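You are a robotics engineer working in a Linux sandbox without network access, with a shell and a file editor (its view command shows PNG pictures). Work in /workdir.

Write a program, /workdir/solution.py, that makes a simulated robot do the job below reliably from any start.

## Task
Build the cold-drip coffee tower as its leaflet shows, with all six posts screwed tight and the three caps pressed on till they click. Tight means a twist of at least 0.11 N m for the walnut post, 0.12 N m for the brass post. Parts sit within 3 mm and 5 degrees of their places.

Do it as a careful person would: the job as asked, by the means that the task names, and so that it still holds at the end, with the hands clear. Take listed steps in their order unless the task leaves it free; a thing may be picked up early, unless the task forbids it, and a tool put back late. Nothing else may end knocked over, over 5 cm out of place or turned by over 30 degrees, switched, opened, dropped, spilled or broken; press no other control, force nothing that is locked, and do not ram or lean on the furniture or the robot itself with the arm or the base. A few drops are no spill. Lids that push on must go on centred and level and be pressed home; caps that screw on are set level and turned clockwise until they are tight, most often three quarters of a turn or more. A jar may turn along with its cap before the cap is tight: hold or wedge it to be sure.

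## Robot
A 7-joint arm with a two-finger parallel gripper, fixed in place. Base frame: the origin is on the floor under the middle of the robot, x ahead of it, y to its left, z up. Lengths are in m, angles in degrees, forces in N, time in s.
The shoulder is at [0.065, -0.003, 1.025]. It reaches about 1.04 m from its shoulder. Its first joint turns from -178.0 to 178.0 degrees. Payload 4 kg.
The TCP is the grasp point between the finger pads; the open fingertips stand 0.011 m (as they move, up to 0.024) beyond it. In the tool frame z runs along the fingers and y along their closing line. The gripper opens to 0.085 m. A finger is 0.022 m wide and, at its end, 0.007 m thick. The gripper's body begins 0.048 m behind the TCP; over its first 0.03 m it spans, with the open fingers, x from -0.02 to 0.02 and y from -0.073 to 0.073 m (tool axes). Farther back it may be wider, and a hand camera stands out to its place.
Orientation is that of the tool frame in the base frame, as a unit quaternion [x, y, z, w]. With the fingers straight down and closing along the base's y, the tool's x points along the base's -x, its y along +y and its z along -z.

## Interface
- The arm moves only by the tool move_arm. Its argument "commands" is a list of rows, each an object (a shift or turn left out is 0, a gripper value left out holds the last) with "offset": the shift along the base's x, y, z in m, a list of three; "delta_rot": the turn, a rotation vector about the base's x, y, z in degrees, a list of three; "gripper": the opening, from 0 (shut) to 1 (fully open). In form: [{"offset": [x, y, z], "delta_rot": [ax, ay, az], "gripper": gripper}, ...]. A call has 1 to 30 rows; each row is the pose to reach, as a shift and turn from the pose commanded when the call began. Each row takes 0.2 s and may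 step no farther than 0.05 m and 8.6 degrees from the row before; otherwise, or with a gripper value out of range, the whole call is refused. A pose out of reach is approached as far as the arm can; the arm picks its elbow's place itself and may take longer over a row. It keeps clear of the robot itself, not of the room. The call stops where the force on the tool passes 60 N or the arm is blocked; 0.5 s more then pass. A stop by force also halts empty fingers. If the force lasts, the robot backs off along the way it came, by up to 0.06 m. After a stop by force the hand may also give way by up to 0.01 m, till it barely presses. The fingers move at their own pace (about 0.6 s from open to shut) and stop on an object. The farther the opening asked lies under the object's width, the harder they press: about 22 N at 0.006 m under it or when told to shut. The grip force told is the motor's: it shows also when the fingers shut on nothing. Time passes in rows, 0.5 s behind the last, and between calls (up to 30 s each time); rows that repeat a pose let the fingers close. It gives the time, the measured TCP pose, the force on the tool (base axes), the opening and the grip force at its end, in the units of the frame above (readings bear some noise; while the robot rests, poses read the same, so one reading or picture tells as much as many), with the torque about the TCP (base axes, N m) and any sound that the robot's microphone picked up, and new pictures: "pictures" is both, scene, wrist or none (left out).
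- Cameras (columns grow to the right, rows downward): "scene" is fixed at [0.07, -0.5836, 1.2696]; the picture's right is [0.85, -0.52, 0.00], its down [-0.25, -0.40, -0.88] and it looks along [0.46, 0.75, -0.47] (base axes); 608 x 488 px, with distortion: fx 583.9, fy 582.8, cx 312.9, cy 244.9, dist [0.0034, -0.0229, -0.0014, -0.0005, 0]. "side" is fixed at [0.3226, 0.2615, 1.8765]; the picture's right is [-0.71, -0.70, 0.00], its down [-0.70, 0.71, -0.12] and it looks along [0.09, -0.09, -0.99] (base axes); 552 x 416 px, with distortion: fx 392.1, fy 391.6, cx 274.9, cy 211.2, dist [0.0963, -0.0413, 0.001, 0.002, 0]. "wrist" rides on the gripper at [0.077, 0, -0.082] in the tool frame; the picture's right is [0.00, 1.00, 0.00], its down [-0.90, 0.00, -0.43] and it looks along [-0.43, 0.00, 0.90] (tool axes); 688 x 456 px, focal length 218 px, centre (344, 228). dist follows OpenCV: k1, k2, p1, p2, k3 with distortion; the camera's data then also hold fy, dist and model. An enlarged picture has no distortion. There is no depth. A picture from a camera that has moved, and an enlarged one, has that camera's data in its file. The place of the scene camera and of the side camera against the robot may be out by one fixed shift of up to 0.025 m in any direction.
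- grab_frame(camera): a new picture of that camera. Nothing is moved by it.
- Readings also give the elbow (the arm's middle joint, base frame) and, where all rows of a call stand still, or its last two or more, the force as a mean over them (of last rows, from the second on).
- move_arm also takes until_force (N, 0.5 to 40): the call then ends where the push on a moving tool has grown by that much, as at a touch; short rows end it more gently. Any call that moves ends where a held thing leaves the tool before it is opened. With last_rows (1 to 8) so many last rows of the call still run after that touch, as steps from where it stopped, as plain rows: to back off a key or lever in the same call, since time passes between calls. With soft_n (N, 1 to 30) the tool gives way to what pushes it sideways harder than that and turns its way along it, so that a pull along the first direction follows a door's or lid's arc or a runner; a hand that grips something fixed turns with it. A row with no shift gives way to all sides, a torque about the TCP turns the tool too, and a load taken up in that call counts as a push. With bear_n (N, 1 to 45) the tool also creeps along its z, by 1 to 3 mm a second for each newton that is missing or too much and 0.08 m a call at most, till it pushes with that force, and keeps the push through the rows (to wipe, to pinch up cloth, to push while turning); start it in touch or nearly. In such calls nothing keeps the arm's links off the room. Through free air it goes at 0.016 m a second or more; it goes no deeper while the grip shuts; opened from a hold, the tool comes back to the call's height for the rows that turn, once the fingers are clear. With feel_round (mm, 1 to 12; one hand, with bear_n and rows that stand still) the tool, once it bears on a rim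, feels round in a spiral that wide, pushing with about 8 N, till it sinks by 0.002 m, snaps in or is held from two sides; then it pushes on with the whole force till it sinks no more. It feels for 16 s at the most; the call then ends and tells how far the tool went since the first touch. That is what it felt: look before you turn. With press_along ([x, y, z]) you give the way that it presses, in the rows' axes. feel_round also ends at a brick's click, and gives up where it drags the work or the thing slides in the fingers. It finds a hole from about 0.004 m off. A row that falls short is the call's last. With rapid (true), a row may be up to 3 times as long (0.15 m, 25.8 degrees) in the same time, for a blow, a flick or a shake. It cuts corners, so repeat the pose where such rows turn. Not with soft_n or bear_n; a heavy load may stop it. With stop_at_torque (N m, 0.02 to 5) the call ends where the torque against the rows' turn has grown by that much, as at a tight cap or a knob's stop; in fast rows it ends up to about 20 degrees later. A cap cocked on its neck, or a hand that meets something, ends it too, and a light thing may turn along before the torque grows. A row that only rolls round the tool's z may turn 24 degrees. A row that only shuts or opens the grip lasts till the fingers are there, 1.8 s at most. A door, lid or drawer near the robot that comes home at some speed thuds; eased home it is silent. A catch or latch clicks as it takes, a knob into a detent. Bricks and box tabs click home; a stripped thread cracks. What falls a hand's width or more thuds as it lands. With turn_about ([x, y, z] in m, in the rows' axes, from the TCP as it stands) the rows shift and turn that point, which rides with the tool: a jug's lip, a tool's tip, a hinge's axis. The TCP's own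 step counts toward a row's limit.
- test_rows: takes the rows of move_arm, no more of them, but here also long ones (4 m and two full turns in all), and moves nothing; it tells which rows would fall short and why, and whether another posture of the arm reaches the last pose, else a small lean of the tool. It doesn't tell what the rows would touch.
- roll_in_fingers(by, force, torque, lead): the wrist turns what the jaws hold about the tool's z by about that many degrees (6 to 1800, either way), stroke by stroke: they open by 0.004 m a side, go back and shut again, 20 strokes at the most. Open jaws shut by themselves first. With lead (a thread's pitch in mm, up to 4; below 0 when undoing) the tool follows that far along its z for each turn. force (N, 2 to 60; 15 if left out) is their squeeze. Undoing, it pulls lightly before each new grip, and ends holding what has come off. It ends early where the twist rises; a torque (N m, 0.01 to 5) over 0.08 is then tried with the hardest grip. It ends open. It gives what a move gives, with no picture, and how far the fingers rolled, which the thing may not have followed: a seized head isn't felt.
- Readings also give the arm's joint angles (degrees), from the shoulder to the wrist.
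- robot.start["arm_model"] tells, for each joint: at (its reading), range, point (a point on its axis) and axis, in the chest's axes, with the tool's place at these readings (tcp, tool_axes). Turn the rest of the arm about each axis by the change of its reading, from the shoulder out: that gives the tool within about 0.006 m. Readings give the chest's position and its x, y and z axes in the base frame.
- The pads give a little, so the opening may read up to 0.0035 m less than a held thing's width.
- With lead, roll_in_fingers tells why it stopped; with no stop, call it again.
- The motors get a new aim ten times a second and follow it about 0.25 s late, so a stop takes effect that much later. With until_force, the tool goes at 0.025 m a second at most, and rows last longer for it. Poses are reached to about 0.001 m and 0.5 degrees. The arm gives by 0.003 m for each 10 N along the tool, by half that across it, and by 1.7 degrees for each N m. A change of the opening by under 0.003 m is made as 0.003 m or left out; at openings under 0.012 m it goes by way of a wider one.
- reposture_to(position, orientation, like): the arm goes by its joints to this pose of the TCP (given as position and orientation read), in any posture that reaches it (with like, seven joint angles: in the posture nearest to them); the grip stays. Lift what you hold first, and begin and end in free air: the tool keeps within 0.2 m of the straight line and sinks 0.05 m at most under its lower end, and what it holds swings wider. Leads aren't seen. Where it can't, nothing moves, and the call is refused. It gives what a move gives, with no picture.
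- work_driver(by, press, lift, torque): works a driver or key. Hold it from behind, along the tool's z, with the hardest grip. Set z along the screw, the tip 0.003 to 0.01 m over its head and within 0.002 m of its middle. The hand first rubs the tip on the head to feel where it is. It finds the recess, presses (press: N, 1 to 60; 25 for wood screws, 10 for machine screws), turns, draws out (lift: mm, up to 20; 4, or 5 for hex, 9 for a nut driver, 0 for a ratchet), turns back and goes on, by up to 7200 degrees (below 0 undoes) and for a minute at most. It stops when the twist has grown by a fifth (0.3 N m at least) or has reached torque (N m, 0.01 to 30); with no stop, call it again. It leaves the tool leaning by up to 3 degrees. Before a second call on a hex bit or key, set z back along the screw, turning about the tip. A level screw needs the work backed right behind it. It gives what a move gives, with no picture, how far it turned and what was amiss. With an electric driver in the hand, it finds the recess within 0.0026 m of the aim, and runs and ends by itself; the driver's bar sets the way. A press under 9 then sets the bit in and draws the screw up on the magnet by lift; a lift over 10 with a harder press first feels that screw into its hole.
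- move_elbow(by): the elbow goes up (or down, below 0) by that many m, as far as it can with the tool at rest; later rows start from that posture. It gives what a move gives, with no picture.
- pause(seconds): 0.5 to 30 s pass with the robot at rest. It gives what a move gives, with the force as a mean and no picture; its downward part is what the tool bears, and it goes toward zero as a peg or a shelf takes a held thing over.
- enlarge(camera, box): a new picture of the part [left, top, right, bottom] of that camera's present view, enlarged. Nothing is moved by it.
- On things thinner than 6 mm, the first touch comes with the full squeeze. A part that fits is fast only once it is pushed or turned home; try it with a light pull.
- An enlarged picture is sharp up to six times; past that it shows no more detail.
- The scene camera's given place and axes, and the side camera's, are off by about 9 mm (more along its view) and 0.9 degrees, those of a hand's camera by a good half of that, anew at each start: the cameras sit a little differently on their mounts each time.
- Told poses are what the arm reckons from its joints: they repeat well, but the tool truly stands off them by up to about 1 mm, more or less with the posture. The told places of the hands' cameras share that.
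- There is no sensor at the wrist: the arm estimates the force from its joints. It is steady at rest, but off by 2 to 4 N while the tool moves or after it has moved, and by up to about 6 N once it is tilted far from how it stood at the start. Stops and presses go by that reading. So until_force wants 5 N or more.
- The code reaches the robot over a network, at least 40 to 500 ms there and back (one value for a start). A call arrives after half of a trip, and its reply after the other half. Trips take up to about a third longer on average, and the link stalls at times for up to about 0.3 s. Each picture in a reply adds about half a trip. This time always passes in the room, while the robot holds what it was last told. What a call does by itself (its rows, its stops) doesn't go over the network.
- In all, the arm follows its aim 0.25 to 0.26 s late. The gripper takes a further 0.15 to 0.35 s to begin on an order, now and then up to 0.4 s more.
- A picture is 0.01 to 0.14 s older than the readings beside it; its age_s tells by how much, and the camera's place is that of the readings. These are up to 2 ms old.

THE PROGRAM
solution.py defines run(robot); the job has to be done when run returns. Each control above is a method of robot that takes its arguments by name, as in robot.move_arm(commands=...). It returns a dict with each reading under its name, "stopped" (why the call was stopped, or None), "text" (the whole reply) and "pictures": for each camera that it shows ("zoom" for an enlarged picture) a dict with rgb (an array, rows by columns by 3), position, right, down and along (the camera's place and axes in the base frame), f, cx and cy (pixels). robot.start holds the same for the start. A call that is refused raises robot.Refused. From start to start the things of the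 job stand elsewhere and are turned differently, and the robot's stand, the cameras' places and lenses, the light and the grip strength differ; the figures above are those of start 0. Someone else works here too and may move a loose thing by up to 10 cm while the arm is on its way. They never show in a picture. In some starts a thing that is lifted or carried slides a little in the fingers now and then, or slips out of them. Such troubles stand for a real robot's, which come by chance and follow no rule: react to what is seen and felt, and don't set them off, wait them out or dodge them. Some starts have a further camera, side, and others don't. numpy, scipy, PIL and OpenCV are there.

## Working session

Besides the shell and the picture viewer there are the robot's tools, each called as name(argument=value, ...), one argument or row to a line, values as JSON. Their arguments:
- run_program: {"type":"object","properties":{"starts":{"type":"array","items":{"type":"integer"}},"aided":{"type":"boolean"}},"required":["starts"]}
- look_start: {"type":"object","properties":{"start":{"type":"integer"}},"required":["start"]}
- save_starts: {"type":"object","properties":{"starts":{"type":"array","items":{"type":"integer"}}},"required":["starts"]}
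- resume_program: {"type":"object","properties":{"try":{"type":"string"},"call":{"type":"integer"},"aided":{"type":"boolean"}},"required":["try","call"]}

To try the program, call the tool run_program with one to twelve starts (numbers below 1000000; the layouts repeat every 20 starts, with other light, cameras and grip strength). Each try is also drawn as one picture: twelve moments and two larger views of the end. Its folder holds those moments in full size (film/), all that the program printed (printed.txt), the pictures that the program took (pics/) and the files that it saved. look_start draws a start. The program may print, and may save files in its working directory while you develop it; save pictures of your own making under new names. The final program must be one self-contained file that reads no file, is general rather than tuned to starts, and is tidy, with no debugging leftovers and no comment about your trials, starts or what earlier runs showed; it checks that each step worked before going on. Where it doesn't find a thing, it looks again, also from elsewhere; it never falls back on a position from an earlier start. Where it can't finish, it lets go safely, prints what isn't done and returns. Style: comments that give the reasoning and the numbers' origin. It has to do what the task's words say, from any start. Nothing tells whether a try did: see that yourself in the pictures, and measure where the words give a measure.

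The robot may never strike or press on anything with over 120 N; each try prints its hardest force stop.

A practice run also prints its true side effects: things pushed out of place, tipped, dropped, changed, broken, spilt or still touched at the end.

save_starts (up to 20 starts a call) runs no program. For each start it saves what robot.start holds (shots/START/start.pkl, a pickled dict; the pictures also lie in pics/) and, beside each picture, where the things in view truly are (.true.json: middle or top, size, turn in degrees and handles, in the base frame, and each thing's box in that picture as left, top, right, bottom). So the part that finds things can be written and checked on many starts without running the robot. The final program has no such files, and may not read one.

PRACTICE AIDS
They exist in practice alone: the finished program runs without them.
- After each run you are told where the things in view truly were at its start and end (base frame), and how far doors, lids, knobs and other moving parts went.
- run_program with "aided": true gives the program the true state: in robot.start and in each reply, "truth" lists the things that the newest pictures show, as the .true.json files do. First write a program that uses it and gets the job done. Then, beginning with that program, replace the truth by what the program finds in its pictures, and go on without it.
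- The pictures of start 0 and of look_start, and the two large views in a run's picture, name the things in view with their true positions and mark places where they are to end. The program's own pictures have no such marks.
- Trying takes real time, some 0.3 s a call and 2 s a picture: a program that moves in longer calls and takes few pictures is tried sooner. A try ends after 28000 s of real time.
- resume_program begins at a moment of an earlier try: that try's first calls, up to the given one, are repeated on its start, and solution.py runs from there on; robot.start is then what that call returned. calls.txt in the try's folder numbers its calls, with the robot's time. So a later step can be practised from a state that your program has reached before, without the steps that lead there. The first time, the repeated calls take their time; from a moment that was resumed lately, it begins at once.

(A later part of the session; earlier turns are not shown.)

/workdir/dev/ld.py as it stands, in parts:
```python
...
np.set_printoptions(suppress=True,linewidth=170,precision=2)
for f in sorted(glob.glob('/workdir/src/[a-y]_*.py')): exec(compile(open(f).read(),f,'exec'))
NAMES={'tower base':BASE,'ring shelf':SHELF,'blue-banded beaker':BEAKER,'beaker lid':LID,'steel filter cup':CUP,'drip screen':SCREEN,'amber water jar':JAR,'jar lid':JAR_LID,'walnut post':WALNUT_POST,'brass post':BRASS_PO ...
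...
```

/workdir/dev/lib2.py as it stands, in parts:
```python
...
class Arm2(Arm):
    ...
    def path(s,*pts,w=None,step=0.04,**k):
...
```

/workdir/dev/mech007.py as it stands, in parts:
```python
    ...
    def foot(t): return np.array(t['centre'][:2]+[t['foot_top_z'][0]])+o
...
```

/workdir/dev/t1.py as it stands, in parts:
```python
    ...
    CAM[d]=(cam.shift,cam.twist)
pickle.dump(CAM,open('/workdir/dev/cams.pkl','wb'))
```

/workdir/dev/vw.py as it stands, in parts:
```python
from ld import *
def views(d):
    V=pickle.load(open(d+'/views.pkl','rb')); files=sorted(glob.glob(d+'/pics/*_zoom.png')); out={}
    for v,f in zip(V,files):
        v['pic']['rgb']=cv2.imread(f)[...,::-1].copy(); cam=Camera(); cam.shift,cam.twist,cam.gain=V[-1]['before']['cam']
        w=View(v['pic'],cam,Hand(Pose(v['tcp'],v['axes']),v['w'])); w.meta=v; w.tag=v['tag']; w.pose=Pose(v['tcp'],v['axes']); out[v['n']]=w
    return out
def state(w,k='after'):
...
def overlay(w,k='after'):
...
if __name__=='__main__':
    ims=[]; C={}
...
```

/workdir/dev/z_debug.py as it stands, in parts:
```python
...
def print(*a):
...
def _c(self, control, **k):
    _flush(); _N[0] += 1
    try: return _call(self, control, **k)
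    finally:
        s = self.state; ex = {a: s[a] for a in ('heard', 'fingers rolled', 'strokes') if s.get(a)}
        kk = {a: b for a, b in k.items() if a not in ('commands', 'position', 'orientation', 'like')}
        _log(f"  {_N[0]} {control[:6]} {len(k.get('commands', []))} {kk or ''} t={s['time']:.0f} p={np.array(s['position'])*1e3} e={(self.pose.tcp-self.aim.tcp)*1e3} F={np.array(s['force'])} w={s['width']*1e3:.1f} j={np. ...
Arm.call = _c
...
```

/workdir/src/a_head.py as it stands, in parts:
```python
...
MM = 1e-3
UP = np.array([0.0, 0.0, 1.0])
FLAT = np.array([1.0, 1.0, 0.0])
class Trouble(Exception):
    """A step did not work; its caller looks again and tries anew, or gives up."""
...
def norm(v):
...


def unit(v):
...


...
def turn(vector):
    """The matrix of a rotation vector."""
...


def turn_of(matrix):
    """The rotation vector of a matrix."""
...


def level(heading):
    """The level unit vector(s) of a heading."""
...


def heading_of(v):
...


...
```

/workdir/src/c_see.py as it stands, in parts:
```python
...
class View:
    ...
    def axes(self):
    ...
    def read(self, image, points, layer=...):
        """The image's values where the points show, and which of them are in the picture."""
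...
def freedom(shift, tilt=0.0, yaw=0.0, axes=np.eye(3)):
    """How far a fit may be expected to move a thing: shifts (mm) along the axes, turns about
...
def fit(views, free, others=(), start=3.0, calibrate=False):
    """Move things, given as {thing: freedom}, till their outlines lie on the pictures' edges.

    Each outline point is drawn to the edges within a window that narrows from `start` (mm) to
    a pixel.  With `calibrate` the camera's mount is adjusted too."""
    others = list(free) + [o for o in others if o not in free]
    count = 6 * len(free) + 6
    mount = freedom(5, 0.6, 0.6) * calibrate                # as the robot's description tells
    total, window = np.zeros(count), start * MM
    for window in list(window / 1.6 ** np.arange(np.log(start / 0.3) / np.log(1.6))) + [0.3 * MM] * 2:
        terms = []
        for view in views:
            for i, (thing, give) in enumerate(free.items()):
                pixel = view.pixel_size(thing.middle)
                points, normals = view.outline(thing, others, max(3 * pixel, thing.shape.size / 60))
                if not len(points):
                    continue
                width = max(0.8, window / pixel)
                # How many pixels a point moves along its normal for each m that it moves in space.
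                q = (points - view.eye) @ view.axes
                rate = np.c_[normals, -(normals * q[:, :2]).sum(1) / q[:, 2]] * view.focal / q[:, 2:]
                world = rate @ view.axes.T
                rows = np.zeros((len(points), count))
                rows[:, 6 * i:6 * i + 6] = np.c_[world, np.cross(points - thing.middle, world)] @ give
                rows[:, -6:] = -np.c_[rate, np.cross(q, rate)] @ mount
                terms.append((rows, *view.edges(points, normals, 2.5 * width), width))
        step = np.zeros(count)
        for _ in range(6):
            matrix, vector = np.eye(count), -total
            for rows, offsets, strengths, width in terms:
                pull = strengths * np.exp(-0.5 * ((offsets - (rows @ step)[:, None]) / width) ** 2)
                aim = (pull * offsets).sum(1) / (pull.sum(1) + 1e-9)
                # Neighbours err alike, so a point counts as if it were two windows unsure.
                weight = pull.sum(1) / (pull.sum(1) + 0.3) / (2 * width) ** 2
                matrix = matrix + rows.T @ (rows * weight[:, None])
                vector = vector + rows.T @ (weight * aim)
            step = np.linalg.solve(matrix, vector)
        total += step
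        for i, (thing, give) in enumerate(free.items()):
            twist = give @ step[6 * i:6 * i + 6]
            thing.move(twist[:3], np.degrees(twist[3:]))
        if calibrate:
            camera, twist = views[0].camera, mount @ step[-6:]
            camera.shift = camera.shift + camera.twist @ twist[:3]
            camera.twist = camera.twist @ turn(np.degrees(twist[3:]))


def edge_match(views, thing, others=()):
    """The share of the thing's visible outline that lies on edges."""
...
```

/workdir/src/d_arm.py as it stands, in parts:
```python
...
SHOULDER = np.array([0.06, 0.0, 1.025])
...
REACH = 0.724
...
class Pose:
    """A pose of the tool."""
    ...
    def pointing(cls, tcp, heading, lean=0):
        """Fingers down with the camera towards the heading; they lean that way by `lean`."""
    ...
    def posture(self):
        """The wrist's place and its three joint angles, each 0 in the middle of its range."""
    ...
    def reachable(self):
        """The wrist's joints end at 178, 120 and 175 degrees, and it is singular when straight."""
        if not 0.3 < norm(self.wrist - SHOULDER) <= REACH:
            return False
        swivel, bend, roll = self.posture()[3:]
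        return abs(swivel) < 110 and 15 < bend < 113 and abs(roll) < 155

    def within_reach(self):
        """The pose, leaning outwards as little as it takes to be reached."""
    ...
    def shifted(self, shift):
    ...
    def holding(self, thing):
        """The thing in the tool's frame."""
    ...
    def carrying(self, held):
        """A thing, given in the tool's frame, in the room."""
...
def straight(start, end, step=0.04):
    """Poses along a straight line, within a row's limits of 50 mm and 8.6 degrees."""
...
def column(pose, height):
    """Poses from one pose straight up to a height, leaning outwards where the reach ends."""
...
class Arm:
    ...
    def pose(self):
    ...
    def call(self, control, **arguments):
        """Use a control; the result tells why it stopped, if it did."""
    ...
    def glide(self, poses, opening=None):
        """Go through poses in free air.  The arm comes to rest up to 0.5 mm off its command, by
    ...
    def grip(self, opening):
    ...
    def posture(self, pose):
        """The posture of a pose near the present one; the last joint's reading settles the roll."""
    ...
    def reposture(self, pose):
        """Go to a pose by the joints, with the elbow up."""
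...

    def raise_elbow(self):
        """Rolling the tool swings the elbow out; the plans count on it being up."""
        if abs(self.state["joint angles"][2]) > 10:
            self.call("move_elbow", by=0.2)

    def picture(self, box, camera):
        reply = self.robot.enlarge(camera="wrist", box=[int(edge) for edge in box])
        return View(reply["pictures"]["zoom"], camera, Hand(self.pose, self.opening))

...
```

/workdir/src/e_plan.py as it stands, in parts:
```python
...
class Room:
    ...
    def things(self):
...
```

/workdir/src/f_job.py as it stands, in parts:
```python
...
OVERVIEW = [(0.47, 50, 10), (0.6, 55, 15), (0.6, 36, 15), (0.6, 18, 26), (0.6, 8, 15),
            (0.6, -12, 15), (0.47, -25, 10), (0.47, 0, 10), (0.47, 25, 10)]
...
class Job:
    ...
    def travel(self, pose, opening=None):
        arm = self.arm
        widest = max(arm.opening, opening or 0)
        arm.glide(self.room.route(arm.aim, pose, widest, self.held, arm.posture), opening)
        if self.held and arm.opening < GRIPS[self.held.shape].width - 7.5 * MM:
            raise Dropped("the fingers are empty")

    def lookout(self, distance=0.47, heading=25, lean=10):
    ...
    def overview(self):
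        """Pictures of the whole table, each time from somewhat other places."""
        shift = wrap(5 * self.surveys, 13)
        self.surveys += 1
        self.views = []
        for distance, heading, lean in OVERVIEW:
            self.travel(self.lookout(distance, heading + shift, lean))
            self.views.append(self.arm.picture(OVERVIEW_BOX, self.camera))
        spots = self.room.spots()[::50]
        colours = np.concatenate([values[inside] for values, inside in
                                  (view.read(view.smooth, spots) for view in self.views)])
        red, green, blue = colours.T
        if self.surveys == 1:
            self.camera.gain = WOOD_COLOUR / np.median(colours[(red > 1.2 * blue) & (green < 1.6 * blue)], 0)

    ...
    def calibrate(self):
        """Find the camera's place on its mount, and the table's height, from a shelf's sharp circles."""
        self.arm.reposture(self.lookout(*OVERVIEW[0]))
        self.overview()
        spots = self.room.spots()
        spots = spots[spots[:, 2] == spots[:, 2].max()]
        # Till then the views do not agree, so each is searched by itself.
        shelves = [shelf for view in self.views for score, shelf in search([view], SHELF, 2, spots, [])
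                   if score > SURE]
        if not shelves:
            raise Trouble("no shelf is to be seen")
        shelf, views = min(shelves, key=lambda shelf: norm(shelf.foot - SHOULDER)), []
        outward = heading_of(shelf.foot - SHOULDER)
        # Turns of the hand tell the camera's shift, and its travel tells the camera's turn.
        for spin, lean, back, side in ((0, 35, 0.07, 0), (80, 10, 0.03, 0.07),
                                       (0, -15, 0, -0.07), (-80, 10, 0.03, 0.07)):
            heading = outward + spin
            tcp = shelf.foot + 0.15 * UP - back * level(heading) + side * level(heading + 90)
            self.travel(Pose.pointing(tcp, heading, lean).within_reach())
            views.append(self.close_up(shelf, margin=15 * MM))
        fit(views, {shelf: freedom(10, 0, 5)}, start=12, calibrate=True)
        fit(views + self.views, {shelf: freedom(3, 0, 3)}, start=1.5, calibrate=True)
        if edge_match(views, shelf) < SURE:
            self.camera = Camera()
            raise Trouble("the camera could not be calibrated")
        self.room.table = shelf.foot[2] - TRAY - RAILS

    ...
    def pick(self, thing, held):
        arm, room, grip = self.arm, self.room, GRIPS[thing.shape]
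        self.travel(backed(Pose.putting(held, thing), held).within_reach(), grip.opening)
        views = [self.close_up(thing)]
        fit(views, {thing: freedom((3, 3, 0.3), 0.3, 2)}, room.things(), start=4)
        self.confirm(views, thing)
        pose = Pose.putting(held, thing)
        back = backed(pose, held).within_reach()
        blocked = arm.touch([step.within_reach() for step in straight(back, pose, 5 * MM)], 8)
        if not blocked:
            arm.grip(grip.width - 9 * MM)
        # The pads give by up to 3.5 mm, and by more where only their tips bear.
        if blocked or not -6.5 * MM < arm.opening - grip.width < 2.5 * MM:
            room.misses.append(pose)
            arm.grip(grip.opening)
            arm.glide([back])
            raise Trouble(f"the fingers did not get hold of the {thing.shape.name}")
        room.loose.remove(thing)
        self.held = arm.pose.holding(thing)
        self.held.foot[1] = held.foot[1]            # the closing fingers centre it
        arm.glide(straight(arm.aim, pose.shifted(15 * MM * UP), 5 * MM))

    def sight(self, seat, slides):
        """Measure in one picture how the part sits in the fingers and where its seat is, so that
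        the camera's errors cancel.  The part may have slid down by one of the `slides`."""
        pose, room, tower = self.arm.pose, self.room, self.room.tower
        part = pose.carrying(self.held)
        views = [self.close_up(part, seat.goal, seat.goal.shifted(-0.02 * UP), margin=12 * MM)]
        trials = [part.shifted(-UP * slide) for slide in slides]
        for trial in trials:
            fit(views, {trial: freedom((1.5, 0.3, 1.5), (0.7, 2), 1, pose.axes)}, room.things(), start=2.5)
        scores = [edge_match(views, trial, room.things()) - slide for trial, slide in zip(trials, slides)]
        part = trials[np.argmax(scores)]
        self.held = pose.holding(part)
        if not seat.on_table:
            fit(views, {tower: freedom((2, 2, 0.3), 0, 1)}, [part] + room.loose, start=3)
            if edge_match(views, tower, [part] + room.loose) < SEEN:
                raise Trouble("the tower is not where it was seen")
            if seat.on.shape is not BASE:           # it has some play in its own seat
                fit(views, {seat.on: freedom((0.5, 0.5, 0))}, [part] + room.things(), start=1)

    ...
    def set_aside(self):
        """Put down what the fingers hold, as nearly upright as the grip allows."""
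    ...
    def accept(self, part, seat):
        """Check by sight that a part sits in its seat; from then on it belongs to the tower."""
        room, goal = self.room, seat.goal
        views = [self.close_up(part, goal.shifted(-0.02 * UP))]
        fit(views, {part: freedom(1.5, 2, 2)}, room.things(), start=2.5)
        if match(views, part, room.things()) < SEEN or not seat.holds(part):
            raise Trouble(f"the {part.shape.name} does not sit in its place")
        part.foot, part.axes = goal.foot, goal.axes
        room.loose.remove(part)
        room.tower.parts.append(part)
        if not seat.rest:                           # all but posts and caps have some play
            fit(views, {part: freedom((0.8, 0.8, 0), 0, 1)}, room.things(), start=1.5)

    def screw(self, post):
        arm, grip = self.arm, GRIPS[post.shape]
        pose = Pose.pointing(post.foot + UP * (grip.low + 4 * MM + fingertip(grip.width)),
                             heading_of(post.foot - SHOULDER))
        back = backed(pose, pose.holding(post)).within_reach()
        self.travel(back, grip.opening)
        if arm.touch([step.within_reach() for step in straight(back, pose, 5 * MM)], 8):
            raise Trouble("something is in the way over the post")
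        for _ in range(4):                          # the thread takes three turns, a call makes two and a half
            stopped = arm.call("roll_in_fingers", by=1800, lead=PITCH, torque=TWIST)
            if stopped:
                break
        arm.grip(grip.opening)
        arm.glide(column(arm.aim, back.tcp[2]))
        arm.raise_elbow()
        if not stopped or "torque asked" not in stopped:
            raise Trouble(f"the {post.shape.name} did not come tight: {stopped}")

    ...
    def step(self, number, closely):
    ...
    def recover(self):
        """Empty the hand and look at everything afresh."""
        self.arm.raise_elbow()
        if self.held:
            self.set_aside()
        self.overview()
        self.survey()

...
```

View /workdir/pics/a.png

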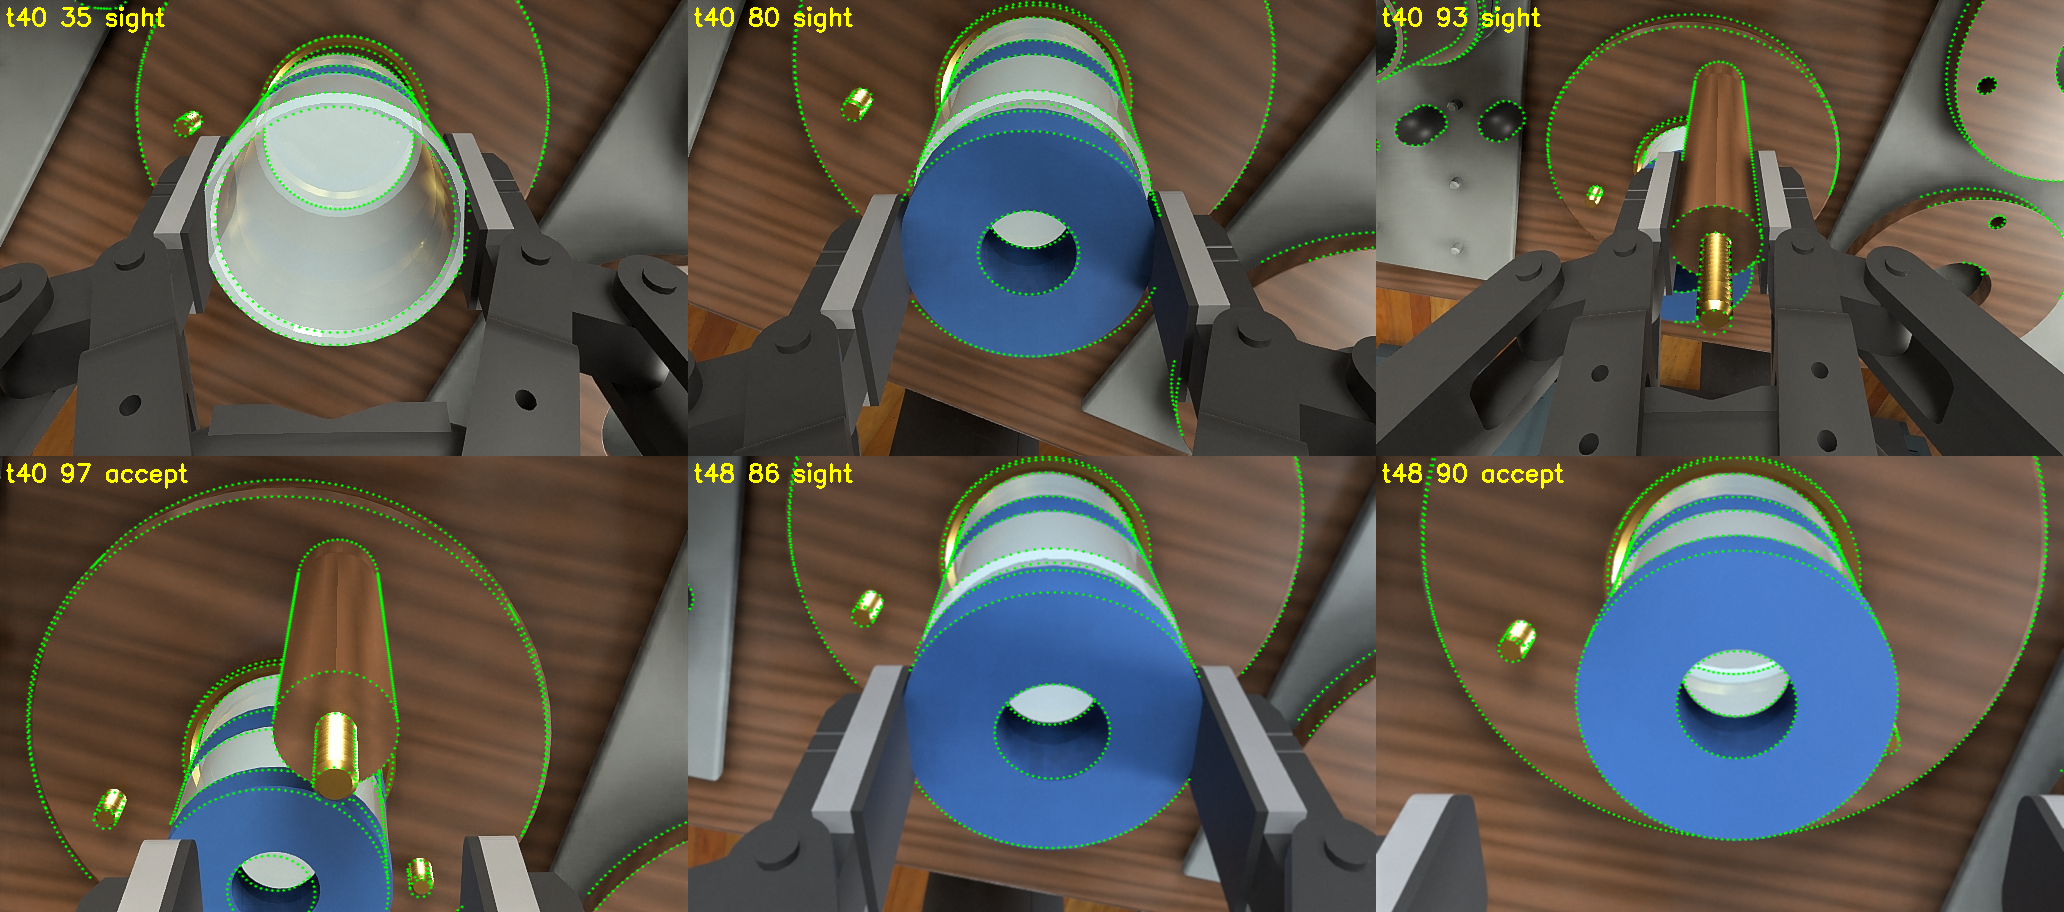

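```bash
cd /workdir && python - <<'E'
def sub(f,*pairs):
    s=open('/workdir/src/'+f).read()
    for a,b in pairs:
        assert s.count(a)==1,(f,a,s.count(a))
        s=s.replace(a,b)
    open('/workdir/src/'+f,'w').write(s)
open('/workdir/dev/ed.py','w').write('''def sub(f,*pairs):
    s=open('/workdir/src/'+f).read()
    for a,b in pairs:
        assert s.count(a)==1,(f,a,s.count(a))
        s=s.replace(a,b)
    open('/workdir/src/'+f,'w').write(s)
def cut(f,a,b,new):
    s=open('/workdir/src/'+f).read(); i=s.index(a); j=s.index(b,i) if b else len(s)
    open('/workdir/src/'+f,'w').write(s[:i]+new+s[j:])
''')
import sys; sys.path.insert(0,'dev')
from ed import *
sub('c_see.py',
('''    a pixel.  With `calibrate` the camera's mount is adjusted too."""''','''    a pixel.  With `calibrate` the camera's mount is adjusted too.  Sizes count as 2 % unsure, or
    a tenth of a millimetre of blur would be read as a millimetre of distance."""'''),
("    count = 6 * len(free) + 6\n","    sizes = slice(6 * len(free), 7 * len(free))\n    count = 7 * len(free) + 6\n"),
("                rows[:, -6:] =","                rows[:, sizes.start + i] = 0.02 * (world * (points - thing.middle)).sum(1) * (not calibrate)\n                rows[:, -6:] ="),
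("        total += step\n","        step[sizes] = 0\n        total += step\n"))
sub('d_arm.py',
('''        """The wrist's joints end at 178, 120 and 175 degrees, and it is singular when straight."""
        if not 0.3 < norm(self.wrist - SHOULDER) <= REACH:
''','''        """The wrist's joints end at 178, 120 and 175 degrees.  The arm is singular with the wrist
        straight or over the shoulder."""
        if norm(self.wrist - SHOULDER) > REACH or norm((self.wrist - SHOULDER) * FLAT) < 0.27:
'''),
("15 < bend < 113","20 < bend < 113"),
('''            if stopped:
                return stopped
        return None
''','''            if stopped:
                return stopped
            if "bear_n" not in options and norm(self.pose.tcp - self.aim.tcp) > 8 * MM:
                self.aim, self.readings = self.pose, 0
                raise Trouble("the arm fell short of its aim")
        return None
'''))
cut('d_arm.py','    def raise_elbow(self):','    def picture(self','''    def raise_elbow(self):
        """Turning the tool swings the elbow out sideways; the plans count on it being up."""
        for _ in range(4):
            side = np.cross(unit((self.pose.wrist - SHOULDER) * FLAT), UP)
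            if abs((self.state["elbow"] - SHOULDER) @ side) > 0.06:
                self.call("move_elbow", by=0.2)

''')
sub('f_job.py',
('''        widest = max(arm.opening, opening or 0)
''','''        widest = max(arm.opening, opening or 0)
        arm.raise_elbow()
'''),
("width - 7.5 * MM:","width - 10 * MM:"),
('''((0, 35, 0.07, 0), (80, 10, 0.03, 0.07),
                                       (0, -15, 0, -0.07), (-80, 10, 0.03, 0.07))''','''((75, 30, 0.06, 0), (0, 8, 0.03, 0.07),
                                       (-75, 30, 0.06, 0), (0, -12, 0, -0.07))'''),
("arm.grip(grip.width - 9 * MM)","arm.grip(grip.width - 12 * MM)"),
("and by more where only their tips bear.","and by twice that where only their tips bear."),
("-6.5 * MM < arm.opening","-9.5 * MM < arm.opening"),
('''        trials = [part.shifted(-UP * slide) for slide in slides]
        for trial in trials:
            fit(views, {trial: freedom((1.5, 0.3, 1.5), (0.7, 2), 1, pose.axes)}, room.things(), start=2.5)
        scores = [edge_match(views, trial, room.things()) - slide for trial, slide in zip(trials, slides)]
        part = trials[np.argmax(scores)]
''','''        axes = turn(UP * heading_of(pose.axes[:, 1]))       # along the closing line, across it, up
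        trials = [part.shifted(-UP * slide) for slide in slides]
        for trial in trials:
            fit(views, {trial: freedom((1, 0.5, 2.5), (1, 0.7), 1, axes)}, room.things(), start=2.5)
        best = max(trials, key=lambda trial: edge_match(views, trial, room.things()) + trial.foot[2])
        if norm(best.middle - part.middle) > 2.5 * MM:
            part = best
        else:       # it has not slid, and its known height fixes its place along the line of sight
            fit(views, {part: freedom((1, 0.5, 0.4), (1, 0.7), 1, axes)}, room.things(), start=1.5)
'''),
("fit(views, {part: freedom(1.5, 2, 2)}, room.things(), start=2.5)","fit(views, {part: freedom((0.8, 0.8, 1.2), 1, 2)}, room.things(), start=2.5)"),
('''        arm.glide(column(arm.aim, back.tcp[2]))
        arm.raise_elbow()
''','''        arm.glide(column(arm.aim, back.tcp[2]))
'''),
('''        self.arm.raise_elbow()
        if self.held:
            self.set_aside()
        self.overview()
''','''        if self.held:
            self.set_aside()
        self.overview()
'''),
('''        self.arm.reposture(self.lookout(*OVERVIEW[0]))
        self.overview()
''','''        self.overview()
'''),
('''        self.views = []
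        for distance, heading, lean in OVERVIEW:
''','''        self.views = []
        self.arm.glide(column(self.arm.aim, self.lookout().tcp[2]))
        self.arm.reposture(self.lookout(*OVERVIEW[0]))
        for distance, heading, lean in OVERVIEW:
'''))
E
sed -i "s/np.round(s\['joint angles'\]).astype(int)} {ex/np.round(s['joint angles']).astype(int)} el={(s['elbow']-SHOULDER)@np.cross(unit((self.pose.wrist-SHOULDER)*FLAT),UP)*1e3:.0f} {ex/" dev/z_debug.py
cd dev; cat > /tmp/q.py <<'E'
import sys; sys.path.insert(0,'/workdir/dev')
from vw import *
for S in ((.468,.01),(.468,.11),(.468,-.09),(.568,.01)):
    f=np.r_[S,.766]; o=heading_of(f-SHOULDER)
    for spin,lean,back,side in ((75,30,.06,0),(0,8,.03,.07),(-75,30,.06,0),(0,-12,0,-.07)):
        h=o+spin; p=Pose.pointing(f+.15*UP-back*level(h)+side*level(h+90),h,lean).within_reach(); print(p.reachable(),p.posture(),end=' ')
    print()
for d in ('40','41','48','50'):
    V=views('/workdir/runs/010_start'+d); last=None
    for n,w in V.items():
        if w.tag=='sight':
            L,tw,part=state(w,'before'); pose=w.pose
            if last is not None and n-last[0]==2: part=pose.carrying(last[1])
            p0=part.shifted(); axes=turn(UP*heading_of(pose.axes[:,1])); O=L+tw.parts
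            trials=[part.shifted(-UP*s) for s in (np.arange(0,25,4)*MM if last is None or n-last[0]!=2 else [0])]
            for t in trials: fit([w],{t:freedom((1,.5,2.5),(1,.7),1,axes)},O,start=2.5)
            best=max(trials,key=lambda t:edge_match([w],t,O)+t.foot[2])
            if norm(best.middle-part.middle)>2.5*MM: part=best
            else: fit([w],{part:freedom((1,.5,.4),(1,.7),1,axes)},O,start=1.5)
            last=(n,pose.holding(part))
            print(d,n,part.shape.name,'loose',(best.foot-p0.foot)@axes*1e3,'final',(part.foot-p0.foot)@axes*1e3,turn_of(part.axes@p0.axes.T)@axes,round(edge_match([w],part,O),2))
E
python /tmp/q.py
```

```text
True [   0.42   -0.2     1.18   34.05   59.4  -126.71] True [ 0.39  0.08  1.22 -2.51 40.45 13.6 ] True [  0.41   0.22   1.18 -34.05  59.4  126.71] True [ 0.53 -0.06  1.22 -1.87 69.3  -7.59] 
True [   0.47   -0.1     1.18   34.03   59.88 -125.32] True [ 0.38  0.16  1.22 -2.38 41.2  13.01] True [  0.36   0.3    1.18 -34.03  59.88 125.32] True [ 0.55  0.06  1.22 -1.8  70.65 -7.41] 
True [   0.37   -0.28    1.18   34.04   59.72 -125.78] True [ 0.41 -0.01  1.22 -2.42 40.95 13.2 ] True [  0.46   0.12   1.18 -34.04  59.72 125.78] True [ 0.52 -0.17  1.22 -1.82 70.2  -7.47] 
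True [   0.52   -0.2     1.18   33.3    63.88 -117.21] True [ 0.49  0.08  1.22 -1.73 46.93 10.24] True [  0.51   0.22   1.18 -33.3   63.88 117.21] True [ 0.63 -0.06  1.22 -1.47 80.23 -6.57] 
40 35 beaker loose [-1.03  0.17 -4.1 ] final [-1.03  0.17 -4.1 ] [ 1.78 -0.14 -0.01] 0.77
40 37 beaker loose [ 0.03 -0.04  0.41] final [ 0.02 -0.16  0.05] [0.01 0.03 0.  ] 0.77
40 78 beaker lid loose [-1.19 -0.48 -0.43] final [-1.21 -0.16  0.04] [-0.25 -0.39 -0.01] 0.55
40 80 beaker lid loose [ 0.76 -0.09  0.03] final [ 0.82 -0.09  0.01] [-0.05  0.27  0.01] 0.54
40 91 walnut post loose [-0.29 -0.42  0.82] final [-0.33 -0.71  0.17] [-0.31 -0.21  0.  ] 0.66
40 93 walnut post loose [-0.6  -0.06  0.38] final [-0.6  -0.22  0.08] [-0.1  -0.03 -0.  ] 0.63
41 35 beaker loose [ -0.4   -0.06 -12.28] final [ -0.4   -0.06 -12.28] [-0.18 -0.08  0.  ] 0.88
41 37 beaker loose [ 0.04  0.43 -0.49] final [ 0.03  0.46 -0.02] [-0.03 -0.05 -0.  ] 0.89
41 73 beaker lid loose [-0.09 -0.57  0.03] final [-0.1  -0.47  0.15] [-0.42 -0.12 -0.  ] 0.47
41 75 beaker lid loose [-0.41 -0.03 -0.41] final [-0.46  0.18 -0.12] [0.14 0.06 0.  ] 0.54
41 86 walnut post loose [ 0.47 -0.31 -0.29] final [ 0.46 -0.21 -0.06] [-0.39 -0.31 -0.  ] 0.58
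41 88 walnut post loose [-0.19  0.01  0.67] final [-0.19 -0.23  0.15] [ 0.06 -0.1   0.  ] 0.6
48 71 beaker loose [-0.27  0.02  0.85] final [-0.25 -0.31  0.14] [0.18 0.08 0.  ] 0.64
48 73 beaker loose [-0.07  0.03 -0.04] final [-0.07  0.04 -0.01] [-0.03 -0.02  0.  ] 0.68
48 84 beaker lid loose [-0.03 -0.53 -0.16] final [-0.06 -0.33  0.1 ] [-0.2   0.45  0.  ] 0.46
48 86 beaker lid loose [-0.11 -0.12 -0.27] final [-0.11  0.02 -0.07] [-0.29  0.33  0.02] 0.49
48 97 walnut post loose [ 0.24 -0.05  0.58] final [ 0.33 -0.24  0.13] [-0.04 -0.51  0.  ] 0.56
48 99 walnut post loose [ 0.24 -0.25  1.02] final [ 0.23 -0.65  0.24] [-0.17 -0.24  0.  ] 0.55
50 37 beaker loose [-0.02 -0.04 -0.16] final [-0.02  0.01 -0.  ] [-0.08  0.02 -0.01] 0.79
50 41 beaker loose [ 0.35 -1.59 -0.35] final [ 0.35 -1.56  0.09] [ 0.94 -0.74 -0.01] 0.81
50 43 beaker loose [-0.16 -0.01 -0.25] final [-0.16  0.01 -0.01] [ 0.03 -0.06  0.  ] 0.79
50 77 beaker loose [-0.17 -0.29  0.13] final [-0.17 -0.35  0.04] [-0.47  0.06  0.  ] 0.66
50 79 beaker loose [-0.22  0.13 -0.22] final [-0.23  0.23 -0.06] [ 0.11 -0.04 -0.  ] 0.64
50 94 cap loose [-1.01  0.09  0.13] final [-1.01  0.02  0.04] [0.28 0.1  0.  ] 0.9
50 96 cap loose [0.09 0.02 0.45] final [ 0.09 -0.22  0.14] [0.21 0.06 0.  ] 0.89
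50 106 beaker lid loose [-0.13 -0.59 -1.22] final [-0.16  0.2  -0.2 ] [-0.65  0.11 -0.  ] 0.52
50 108 beaker lid loose [-0.09 -0.13 -0.34] final [-0.1   0.04 -0.1 ] [-0.21  0.09  0.  ] 0.49
50 119 walnut post loose [-0.7  -0.28  0.53] final [-0.69 -0.46  0.12] [-0.23 -0.01  0.  ] 0.68
50 121 walnut post loose [0.03 0.02 0.28] final [ 0.03 -0.1   0.06] [-0.04  0.   -0.  ] 0.66
```

```bash
cd /workdir; ls; ls src dev runs; wc -l src/*; cat dev/mk.sh; cat src/a_head.py src/b_shapes.py
```

```text
__pycache__
dev
pics
runs
shots
solution.py
src
start0
dev:
__pycache__
cal1.py
cal2.py
cams.pkl
corr0.npy
ed.py
kin.py
ld.py
lg.py
lib0.py
lib1.py
lib2.py
mech007.py
mk.sh
mock.py
mock0.py
mont.py
prof1.py
sh.py
t1.py
t2.py
t3.py
t4.py
t5.py
t6.py
t7.py
t8.py
vis0.py
vw.py
z_debug.py

runs:
002_start0
003_start0
004_start0
005_start0
006_start0
006_start1
006_start2
006_start3
006_start4
006_start5
007_start0
007_start14
007_start18
007_start5
008_start21
008_start22
008_start23
008_start26
008_start28
008_start30
008_start32
008_start33
008_start35
008_start36
008_start37
008_start39
009_start0
010_start40
010_start41
010_start48
010_start50

src:
a_head.py
b_shapes.py
c_see.py
d_arm.py
e_plan.py
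f_job.py
   66 src/a_head.py
  222 src/b_shapes.py
  346 src/c_see.py
  274 src/d_arm.py
  262 src/e_plan.py
  430 src/f_job.py
 1600 total
#!/bin/sh
# mk.sh            -> final solution.py ; mk.sh d [extra.py] -> with development logging
cd /workdir; cat src/[a-y]_*.py > solution.py
[ -n "$1" ] && cat dev/z_debug.py >> solution.py
[ -n "$2" ] && cat "$2" >> solution.py
python -m py_compile solution.py && wc -l solution.py
"""Build the cold-drip coffee tower that the leaflet shows.

Every part is a solid of revolution, so one tool serves for all seeing: a part's outline is
laid on the edges in the wrist camera's pictures.  That finds the parts, calibrates the camera,
tells how a part sits in the fingers and checks each finished step.  Lengths are in m and angles
in degrees, but for the tables of shapes, which are in mm.
"""
import functools
import itertools

import cv2
import numpy as np
from scipy.spatial.transform import Rotation

MM = 1e-3
UP = np.array([0.0, 0.0, 1.0])
FLAT = np.array([1.0, 1.0, 0.0])


class Trouble(Exception):
    """A step did not work; its caller looks again and tries anew, or gives up."""


# ---------------------------------------------------------------------------- geometry

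def norm(v):
    return np.linalg.norm(v, axis=-1)


def unit(v):
    v = np.asarray(v, float)
    return v / np.maximum(norm(v), 1e-12)[..., None]


def wrap(angle, period=360):
    return (angle + period / 2) % period - period / 2


def turn(vector):
    """The matrix of a rotation vector."""
    return Rotation.from_rotvec(vector, degrees=True).as_matrix()


def turn_of(matrix):
    """The rotation vector of a matrix."""
    return Rotation.from_matrix(matrix).as_rotvec(degrees=True)


def level(heading):
    """The level unit vector(s) of a heading."""
    a = np.radians(heading)
    return np.stack([np.cos(a), np.sin(a), 0 * a], -1)


def heading_of(v):
    return np.degrees(np.arctan2(v[1], v[0]))


def angle_between(a, b):
    return np.degrees(np.arctan2(norm(np.cross(a, b)), a @ b))


def swing(a, b):
    """The rotation vector that takes direction a to b by the shortest way."""
    return unit(np.cross(a, b)) * angle_between(a, b)


# ---------------------------------------------------------------------------- the parts

class Shape:
    """A solid of revolution.  Its profile runs from the foot outwards, up and back to the axis
    in rows of radius, height and the paint of the face that begins there."""

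    def __init__(self, name, profile, fallen=(), trio=None):
        self.name, self.trio, self.tilts = name, trio, (0, *fallen)
        self.profile = np.array([row[:2] for row in profile], float) * MM
        self.paints = [row[2] for row in profile[:-1]]
        self.steps = np.diff(self.profile, axis=0)
        self.radius, self.height = self.profile.max(0)
        self.size = np.hypot(2 * self.radius, self.height)
        # A rim shows where the profile bends sharply or the paint changes.
        way = unit(self.steps)
        self.rims = [i for i in range(len(way)) if self.profile[i, 0] > 0
                     and (i == 0 or way[i] @ way[i - 1] < 0.8 or self.paints[i] != self.paints[i - 1])]

    def depth(self, tilt):
        """How far the lowest point lies under the middle at this tilt."""
        r, z = self.profile.T
        a = np.radians(tilt)
        return (r * np.sin(a) - (z - self.height / 2) * np.cos(a)).max()

    def hides(self, points, eye):
        """Which points the solid hides from the eye; both are in the solid's own frame."""
        ray = unit(eye - points)[:, None]
        p = points[:, None]
        (r0, z0), (dr, dz) = self.profile[:-1].T, self.steps.T
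        # Each face is a cone, dz * r = dz * r0 + dr * (z - z0): a quadratic along the ray.
        offset, slope = dz * r0 + dr * (p[..., 2] - z0), dr * ray[..., 2]
        a = dz ** 2 * (ray[..., :2] ** 2).sum(-1) - slope ** 2 + 1e-18
        b = dz ** 2 * (p * ray)[..., :2].sum(-1) - offset * slope
        c = dz ** 2 * (p[..., :2] ** 2).sum(-1) - offset ** 2
        square = np.where(dz == 0, 0, b * b - a * c)
        hidden = np.zeros(len(points), bool)
        for sign in (-1, 1):
            t = (sign * np.sqrt(np.abs(square)) - b) / a
            hit = p + t[..., None] * ray
            along = ((norm(hit[..., :2]) - r0) * dr + (hit[..., 2] - z0) * dz) / (dr ** 2 + dz ** 2)
            hidden |= ((square >= 0) & (t > 0.5 * MM) & (along > 0) & (along < 1)
                       & ((offset + slope * t) * dz >= 0)).any(1)
        return hidden

    def outline(self, eye, spacing):
        """Points and tangents of the rims and silhouettes for an eye in the solid's frame."""
        points, tangents = [], []
        for r, z in self.profile[self.rims]:
            count = max(10, int(2 * np.pi * r / spacing))
            around = np.arange(count) * 360 / count
            points.append(r * level(around) + z * UP)
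            tangents.append(level(around + 90))
        bearing, last = heading_of(eye), None
        for i, ((r, z), (dr, dz)) in enumerate(zip(self.profile, self.steps)):
            if dz < 0:
                continue
            # The face looks at the eye up to this angle either side of the eye's bearing.
            cosine = (r * dz + dr * (eye[2] - z)) / (dz * norm(eye[:2]) + 1e-12)
            edge = np.degrees(np.arccos(np.clip(cosine, -1, 1)))
            for side in (-1, 1):
                if 0 < edge < 180:
                    count = max(1, int(np.hypot(dr, dz) / spacing))
                    share = (np.arange(count)[:, None] + 0.5) / count
                    out = level(bearing + side * edge)
                    points.append(r * out + z * UP + share * (dr * out + dz * UP))
                    tangents.append(np.tile(unit(dr * out + dz * UP), (count, 1)))
                if last is not None and i not in self.rims:     # a dome: on along the soft rim
                    count = int(np.radians(abs(edge - last)) * r / spacing)
                    around = bearing + side * np.linspace(last, edge, count + 2)[1:-1]
                    points.append(r * level(around) + z * UP)
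                    tangents.append(level(around + 90))
            last = edge
        return np.concatenate(points), np.concatenate(tangents)

    @functools.cache
    def skin(self, spacing):
        """Points spread over the faces, with their outward normals and paints."""
        points, normals, paints = [], [], []
        for (r, z), (dr, dz), paint in zip(self.profile, self.steps, self.paints):
            rings = max(1, round(np.hypot(dr, dz) / spacing))
            for share in (np.arange(rings) + 0.5) / rings:
                count = max(5, round(2 * np.pi * (r + share * dr) / spacing))
                out = level((np.arange(count) + share * rings / 2) * 360 / count)
                points.append((r + share * dr) * out + (z + share * dz) * UP)
                normals.append(unit(dz * out - dr * UP))
                paints += [paint] * count
        return np.concatenate(points), np.concatenate(normals), np.array(paints)


# The parts' sizes, measured in calibrated close-up pictures.  "fallen" are the tilts at which a
# profile lies firmly on a flat top; "trio" stands three times on the circle of the posts.
POST_CIRCLE = 61 * MM
STUD = Shape("stud", [(3.5, 22, "brass"), (3.5, 34, "brass"), (0, 34)])
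HOLE = Shape("hole", [(4.8, 10, None), (0, 10)])
BASE = Shape("base", [(0, 0, "wood"), (84.8, 0, "wood"), (84.8, 19.5, "wood"), (83.6, 22, "wood"),
                      (33.7, 22, "brass"), (33.7, 26, "brass"), (29.7, 26, "brass"),
                      (29.7, 22, "wood"), (0, 22)], trio=STUD)
SHELF = Shape("shelf", [(26.05, 0, "wood"), (76.8, 0, "wood"), (76.8, 10, "wood"),
                        (26.05, 10, "wood"), (26.05, 0)], trio=HOLE)
BEAKER = Shape("beaker", [(0, 0, "glass"), (29, 0, "glass"), (29, 30, "blue"), (29, 43.5, "glass"),
                          (29, 70, "glass"), (25.9, 70, "glass"), (25.9, 5, "glass"), (0, 5)],
               fallen=(90, 180))
LID = Shape("beaker lid", [(10.8, 0, "blue"), (25, 0, "blue"), (25, 7, "blue"), (29, 7, "blue"),
                           (29, 17, "blue"), (10.8, 17, None), (10.8, 0)], fallen=(90, 180))
CUP = Shape("filter cup", [(0, 0, "steel"), (24.9, 0, "steel"), (24.9, 25, "steel"),
                           (31, 25, "steel"), (31, 29, "steel"), (24.9, 29, "steel"),
                           (24.9, 70, "steel"), (22, 70, "steel"), (22, 5, "steel"), (0, 5)],
            fallen=(76, 98, 180))
SCREEN = Shape("drip screen", [(0, 0, "white"), (21.1, 0, "white"), (21.1, 4, "white"),
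                               (5.9, 4, "white"), (5.9, 82.5, "white"), (0, 82.5)], fallen=(101,))
JAR = Shape("jar", [(0, 0, "brass"), (14, 0, "brass"), (14, 16, "amber"), (25, 29, "amber"),
                    (25, 40, "brass"), (31, 40, "brass"), (31, 43.5, "brass"), (27.9, 43.5, "amber"),
                    (27.9, 95, "amber"), (25.1, 95, "amber"), (25.1, 43.5, "amber"), (0, 43.5)],
            fallen=(67, 93, 180))
JAR_LID = Shape("jar lid", [(0, 0, "wood"), (24.5, 0, "wood"), (24.5, 7, "wood"), (28.9, 7, "wood"),
                            (28.9, 15, "wood"), (26.9, 17.5, "wood"), (8, 17.5, "brass"),
                            (8, 30.5, "brass"), (0, 31.5)], fallen=(90, 146))
WALNUT_POST = Shape("walnut post", [(0, 0, "wood"), (11.7, 0, "wood"), (11.7, 108, "wood"),
                                    (3.5, 108, "brass"), (3.5, 130.5, "brass"), (0, 130.5)], fallen=(90,))
BRASS_POST = Shape("brass post", [(0, 0, "brass"), (8.65, 0, "brass"), (8.65, 105, "brass"),
                                  (3.4, 105, "brass"), (3.4, 123, "brass"), (0, 123)], fallen=(90,))
CAP = Shape("cap", [(0, 12, "black"), (4.2, 12, "black"), (4.2, 0, "black"), (9.35, 0, "black"),
                    (9.35, 12, "black"), (8.6, 15.5, "black"), (6.6, 18.3, "black"),
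                    (3.6, 20, "black"), (0, 20)], fallen=(90, 180))


class Thing:
    """A shape at a pose: the middle of its foot, and its axes (z runs from foot to top)."""

    def __init__(self, shape, foot, axes=np.eye(3)):
        self.shape, self.foot, self.axes = shape, np.array(foot, float), np.array(axes)

    @classmethod
    def resting(cls, shape, spot, tilt=0, heading=0):
        """The shape on a flat top, its middle over the spot and its top end towards the heading."""
        axes = turn(UP * heading) @ turn([0, tilt, 0])
        return cls(shape, spot + UP * shape.depth(tilt) - axes[:, 2] * shape.height / 2, axes)

    @property
    def axis(self):
        return self.axes[:, 2]

    @property
    def middle(self):
        return self.foot + self.axis * self.shape.height / 2

    @property
    def tilt(self):
        return angle_between(self.axis, UP)

    @property
    def bottom(self):
        return self.middle[2] - self.shape.depth(self.tilt)

    def shifted(self, shift=0.0):
        return Thing(self.shape, self.foot + shift, self.axes)

    def rolled(self, angle):
        return Thing(self.shape, self.foot, self.axes @ turn(UP * angle))

    def skin(self):
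        """Points on the surface, closer together than a finger is thick."""
        return np.concatenate([piece.world(piece.shape.skin(4 * MM)[0]) for piece in self.pieces()])

    def local(self, points):
        return (points - self.foot) @ self.axes

    def world(self, points):
        return self.foot + points @ self.axes.T

    def move(self, shift, rotation, about=None):
        """Turn the thing about a point (its middle, if none is given) and shift it."""
        about = self.middle if about is None else about
        self.foot = about + turn(rotation) @ (self.foot - about) + shift
        self.axes = turn(rotation) @ self.axes

    def pieces(self):
        """The thing itself and its three studs or holes."""
        places = self.world(POST_CIRCLE * level(np.arange(3) * 120)) if self.shape.trio else []
        return [self] + [Thing(self.shape.trio, place, self.axes) for place in places]

    def distance(self, points):
        """How far points are from the thing, taken as solid (negative inside)."""
        q = self.local(points)
        r, z = norm(q[..., :2])[..., None], q[..., 2:]
        (r0, z0), (dr, dz) = self.shape.profile[:-1].T, self.shape.steps.T
        out, along = r - np.maximum(r0, r0 + dr), np.abs(z - z0 - dz / 2) - dz / 2
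        each = np.hypot(np.maximum(out, 0), np.maximum(along, 0)) + np.minimum(np.maximum(out, along), 0)
        return each[..., dz > 0].min(-1)

    def hides(self, points, eye):
        hidden = np.zeros(len(points), bool)
        near = norm(np.cross(self.middle - eye, unit(points - eye))) < self.shape.size / 2
        if near.any():
            hidden[near] = self.shape.hides(self.local(points[near]), self.local(eye))
        return hidden


class Tower:
    """The base and all that is built on it, which moves as one."""

    shape = BASE

    def __init__(self):
        self.parts = []

    @property
    def middle(self):
        return self.parts[0].middle

    def pieces(self):
        return [piece for part in self.parts for piece in part.pieces()]

    def move(self, shift, rotation):
        about = self.middle
        for part in self.parts:
            part.move(shift, rotation, about)

    def hides(self, points, eye):
        return np.any([part.hides(points, eye) for part in self.parts], 0)
```

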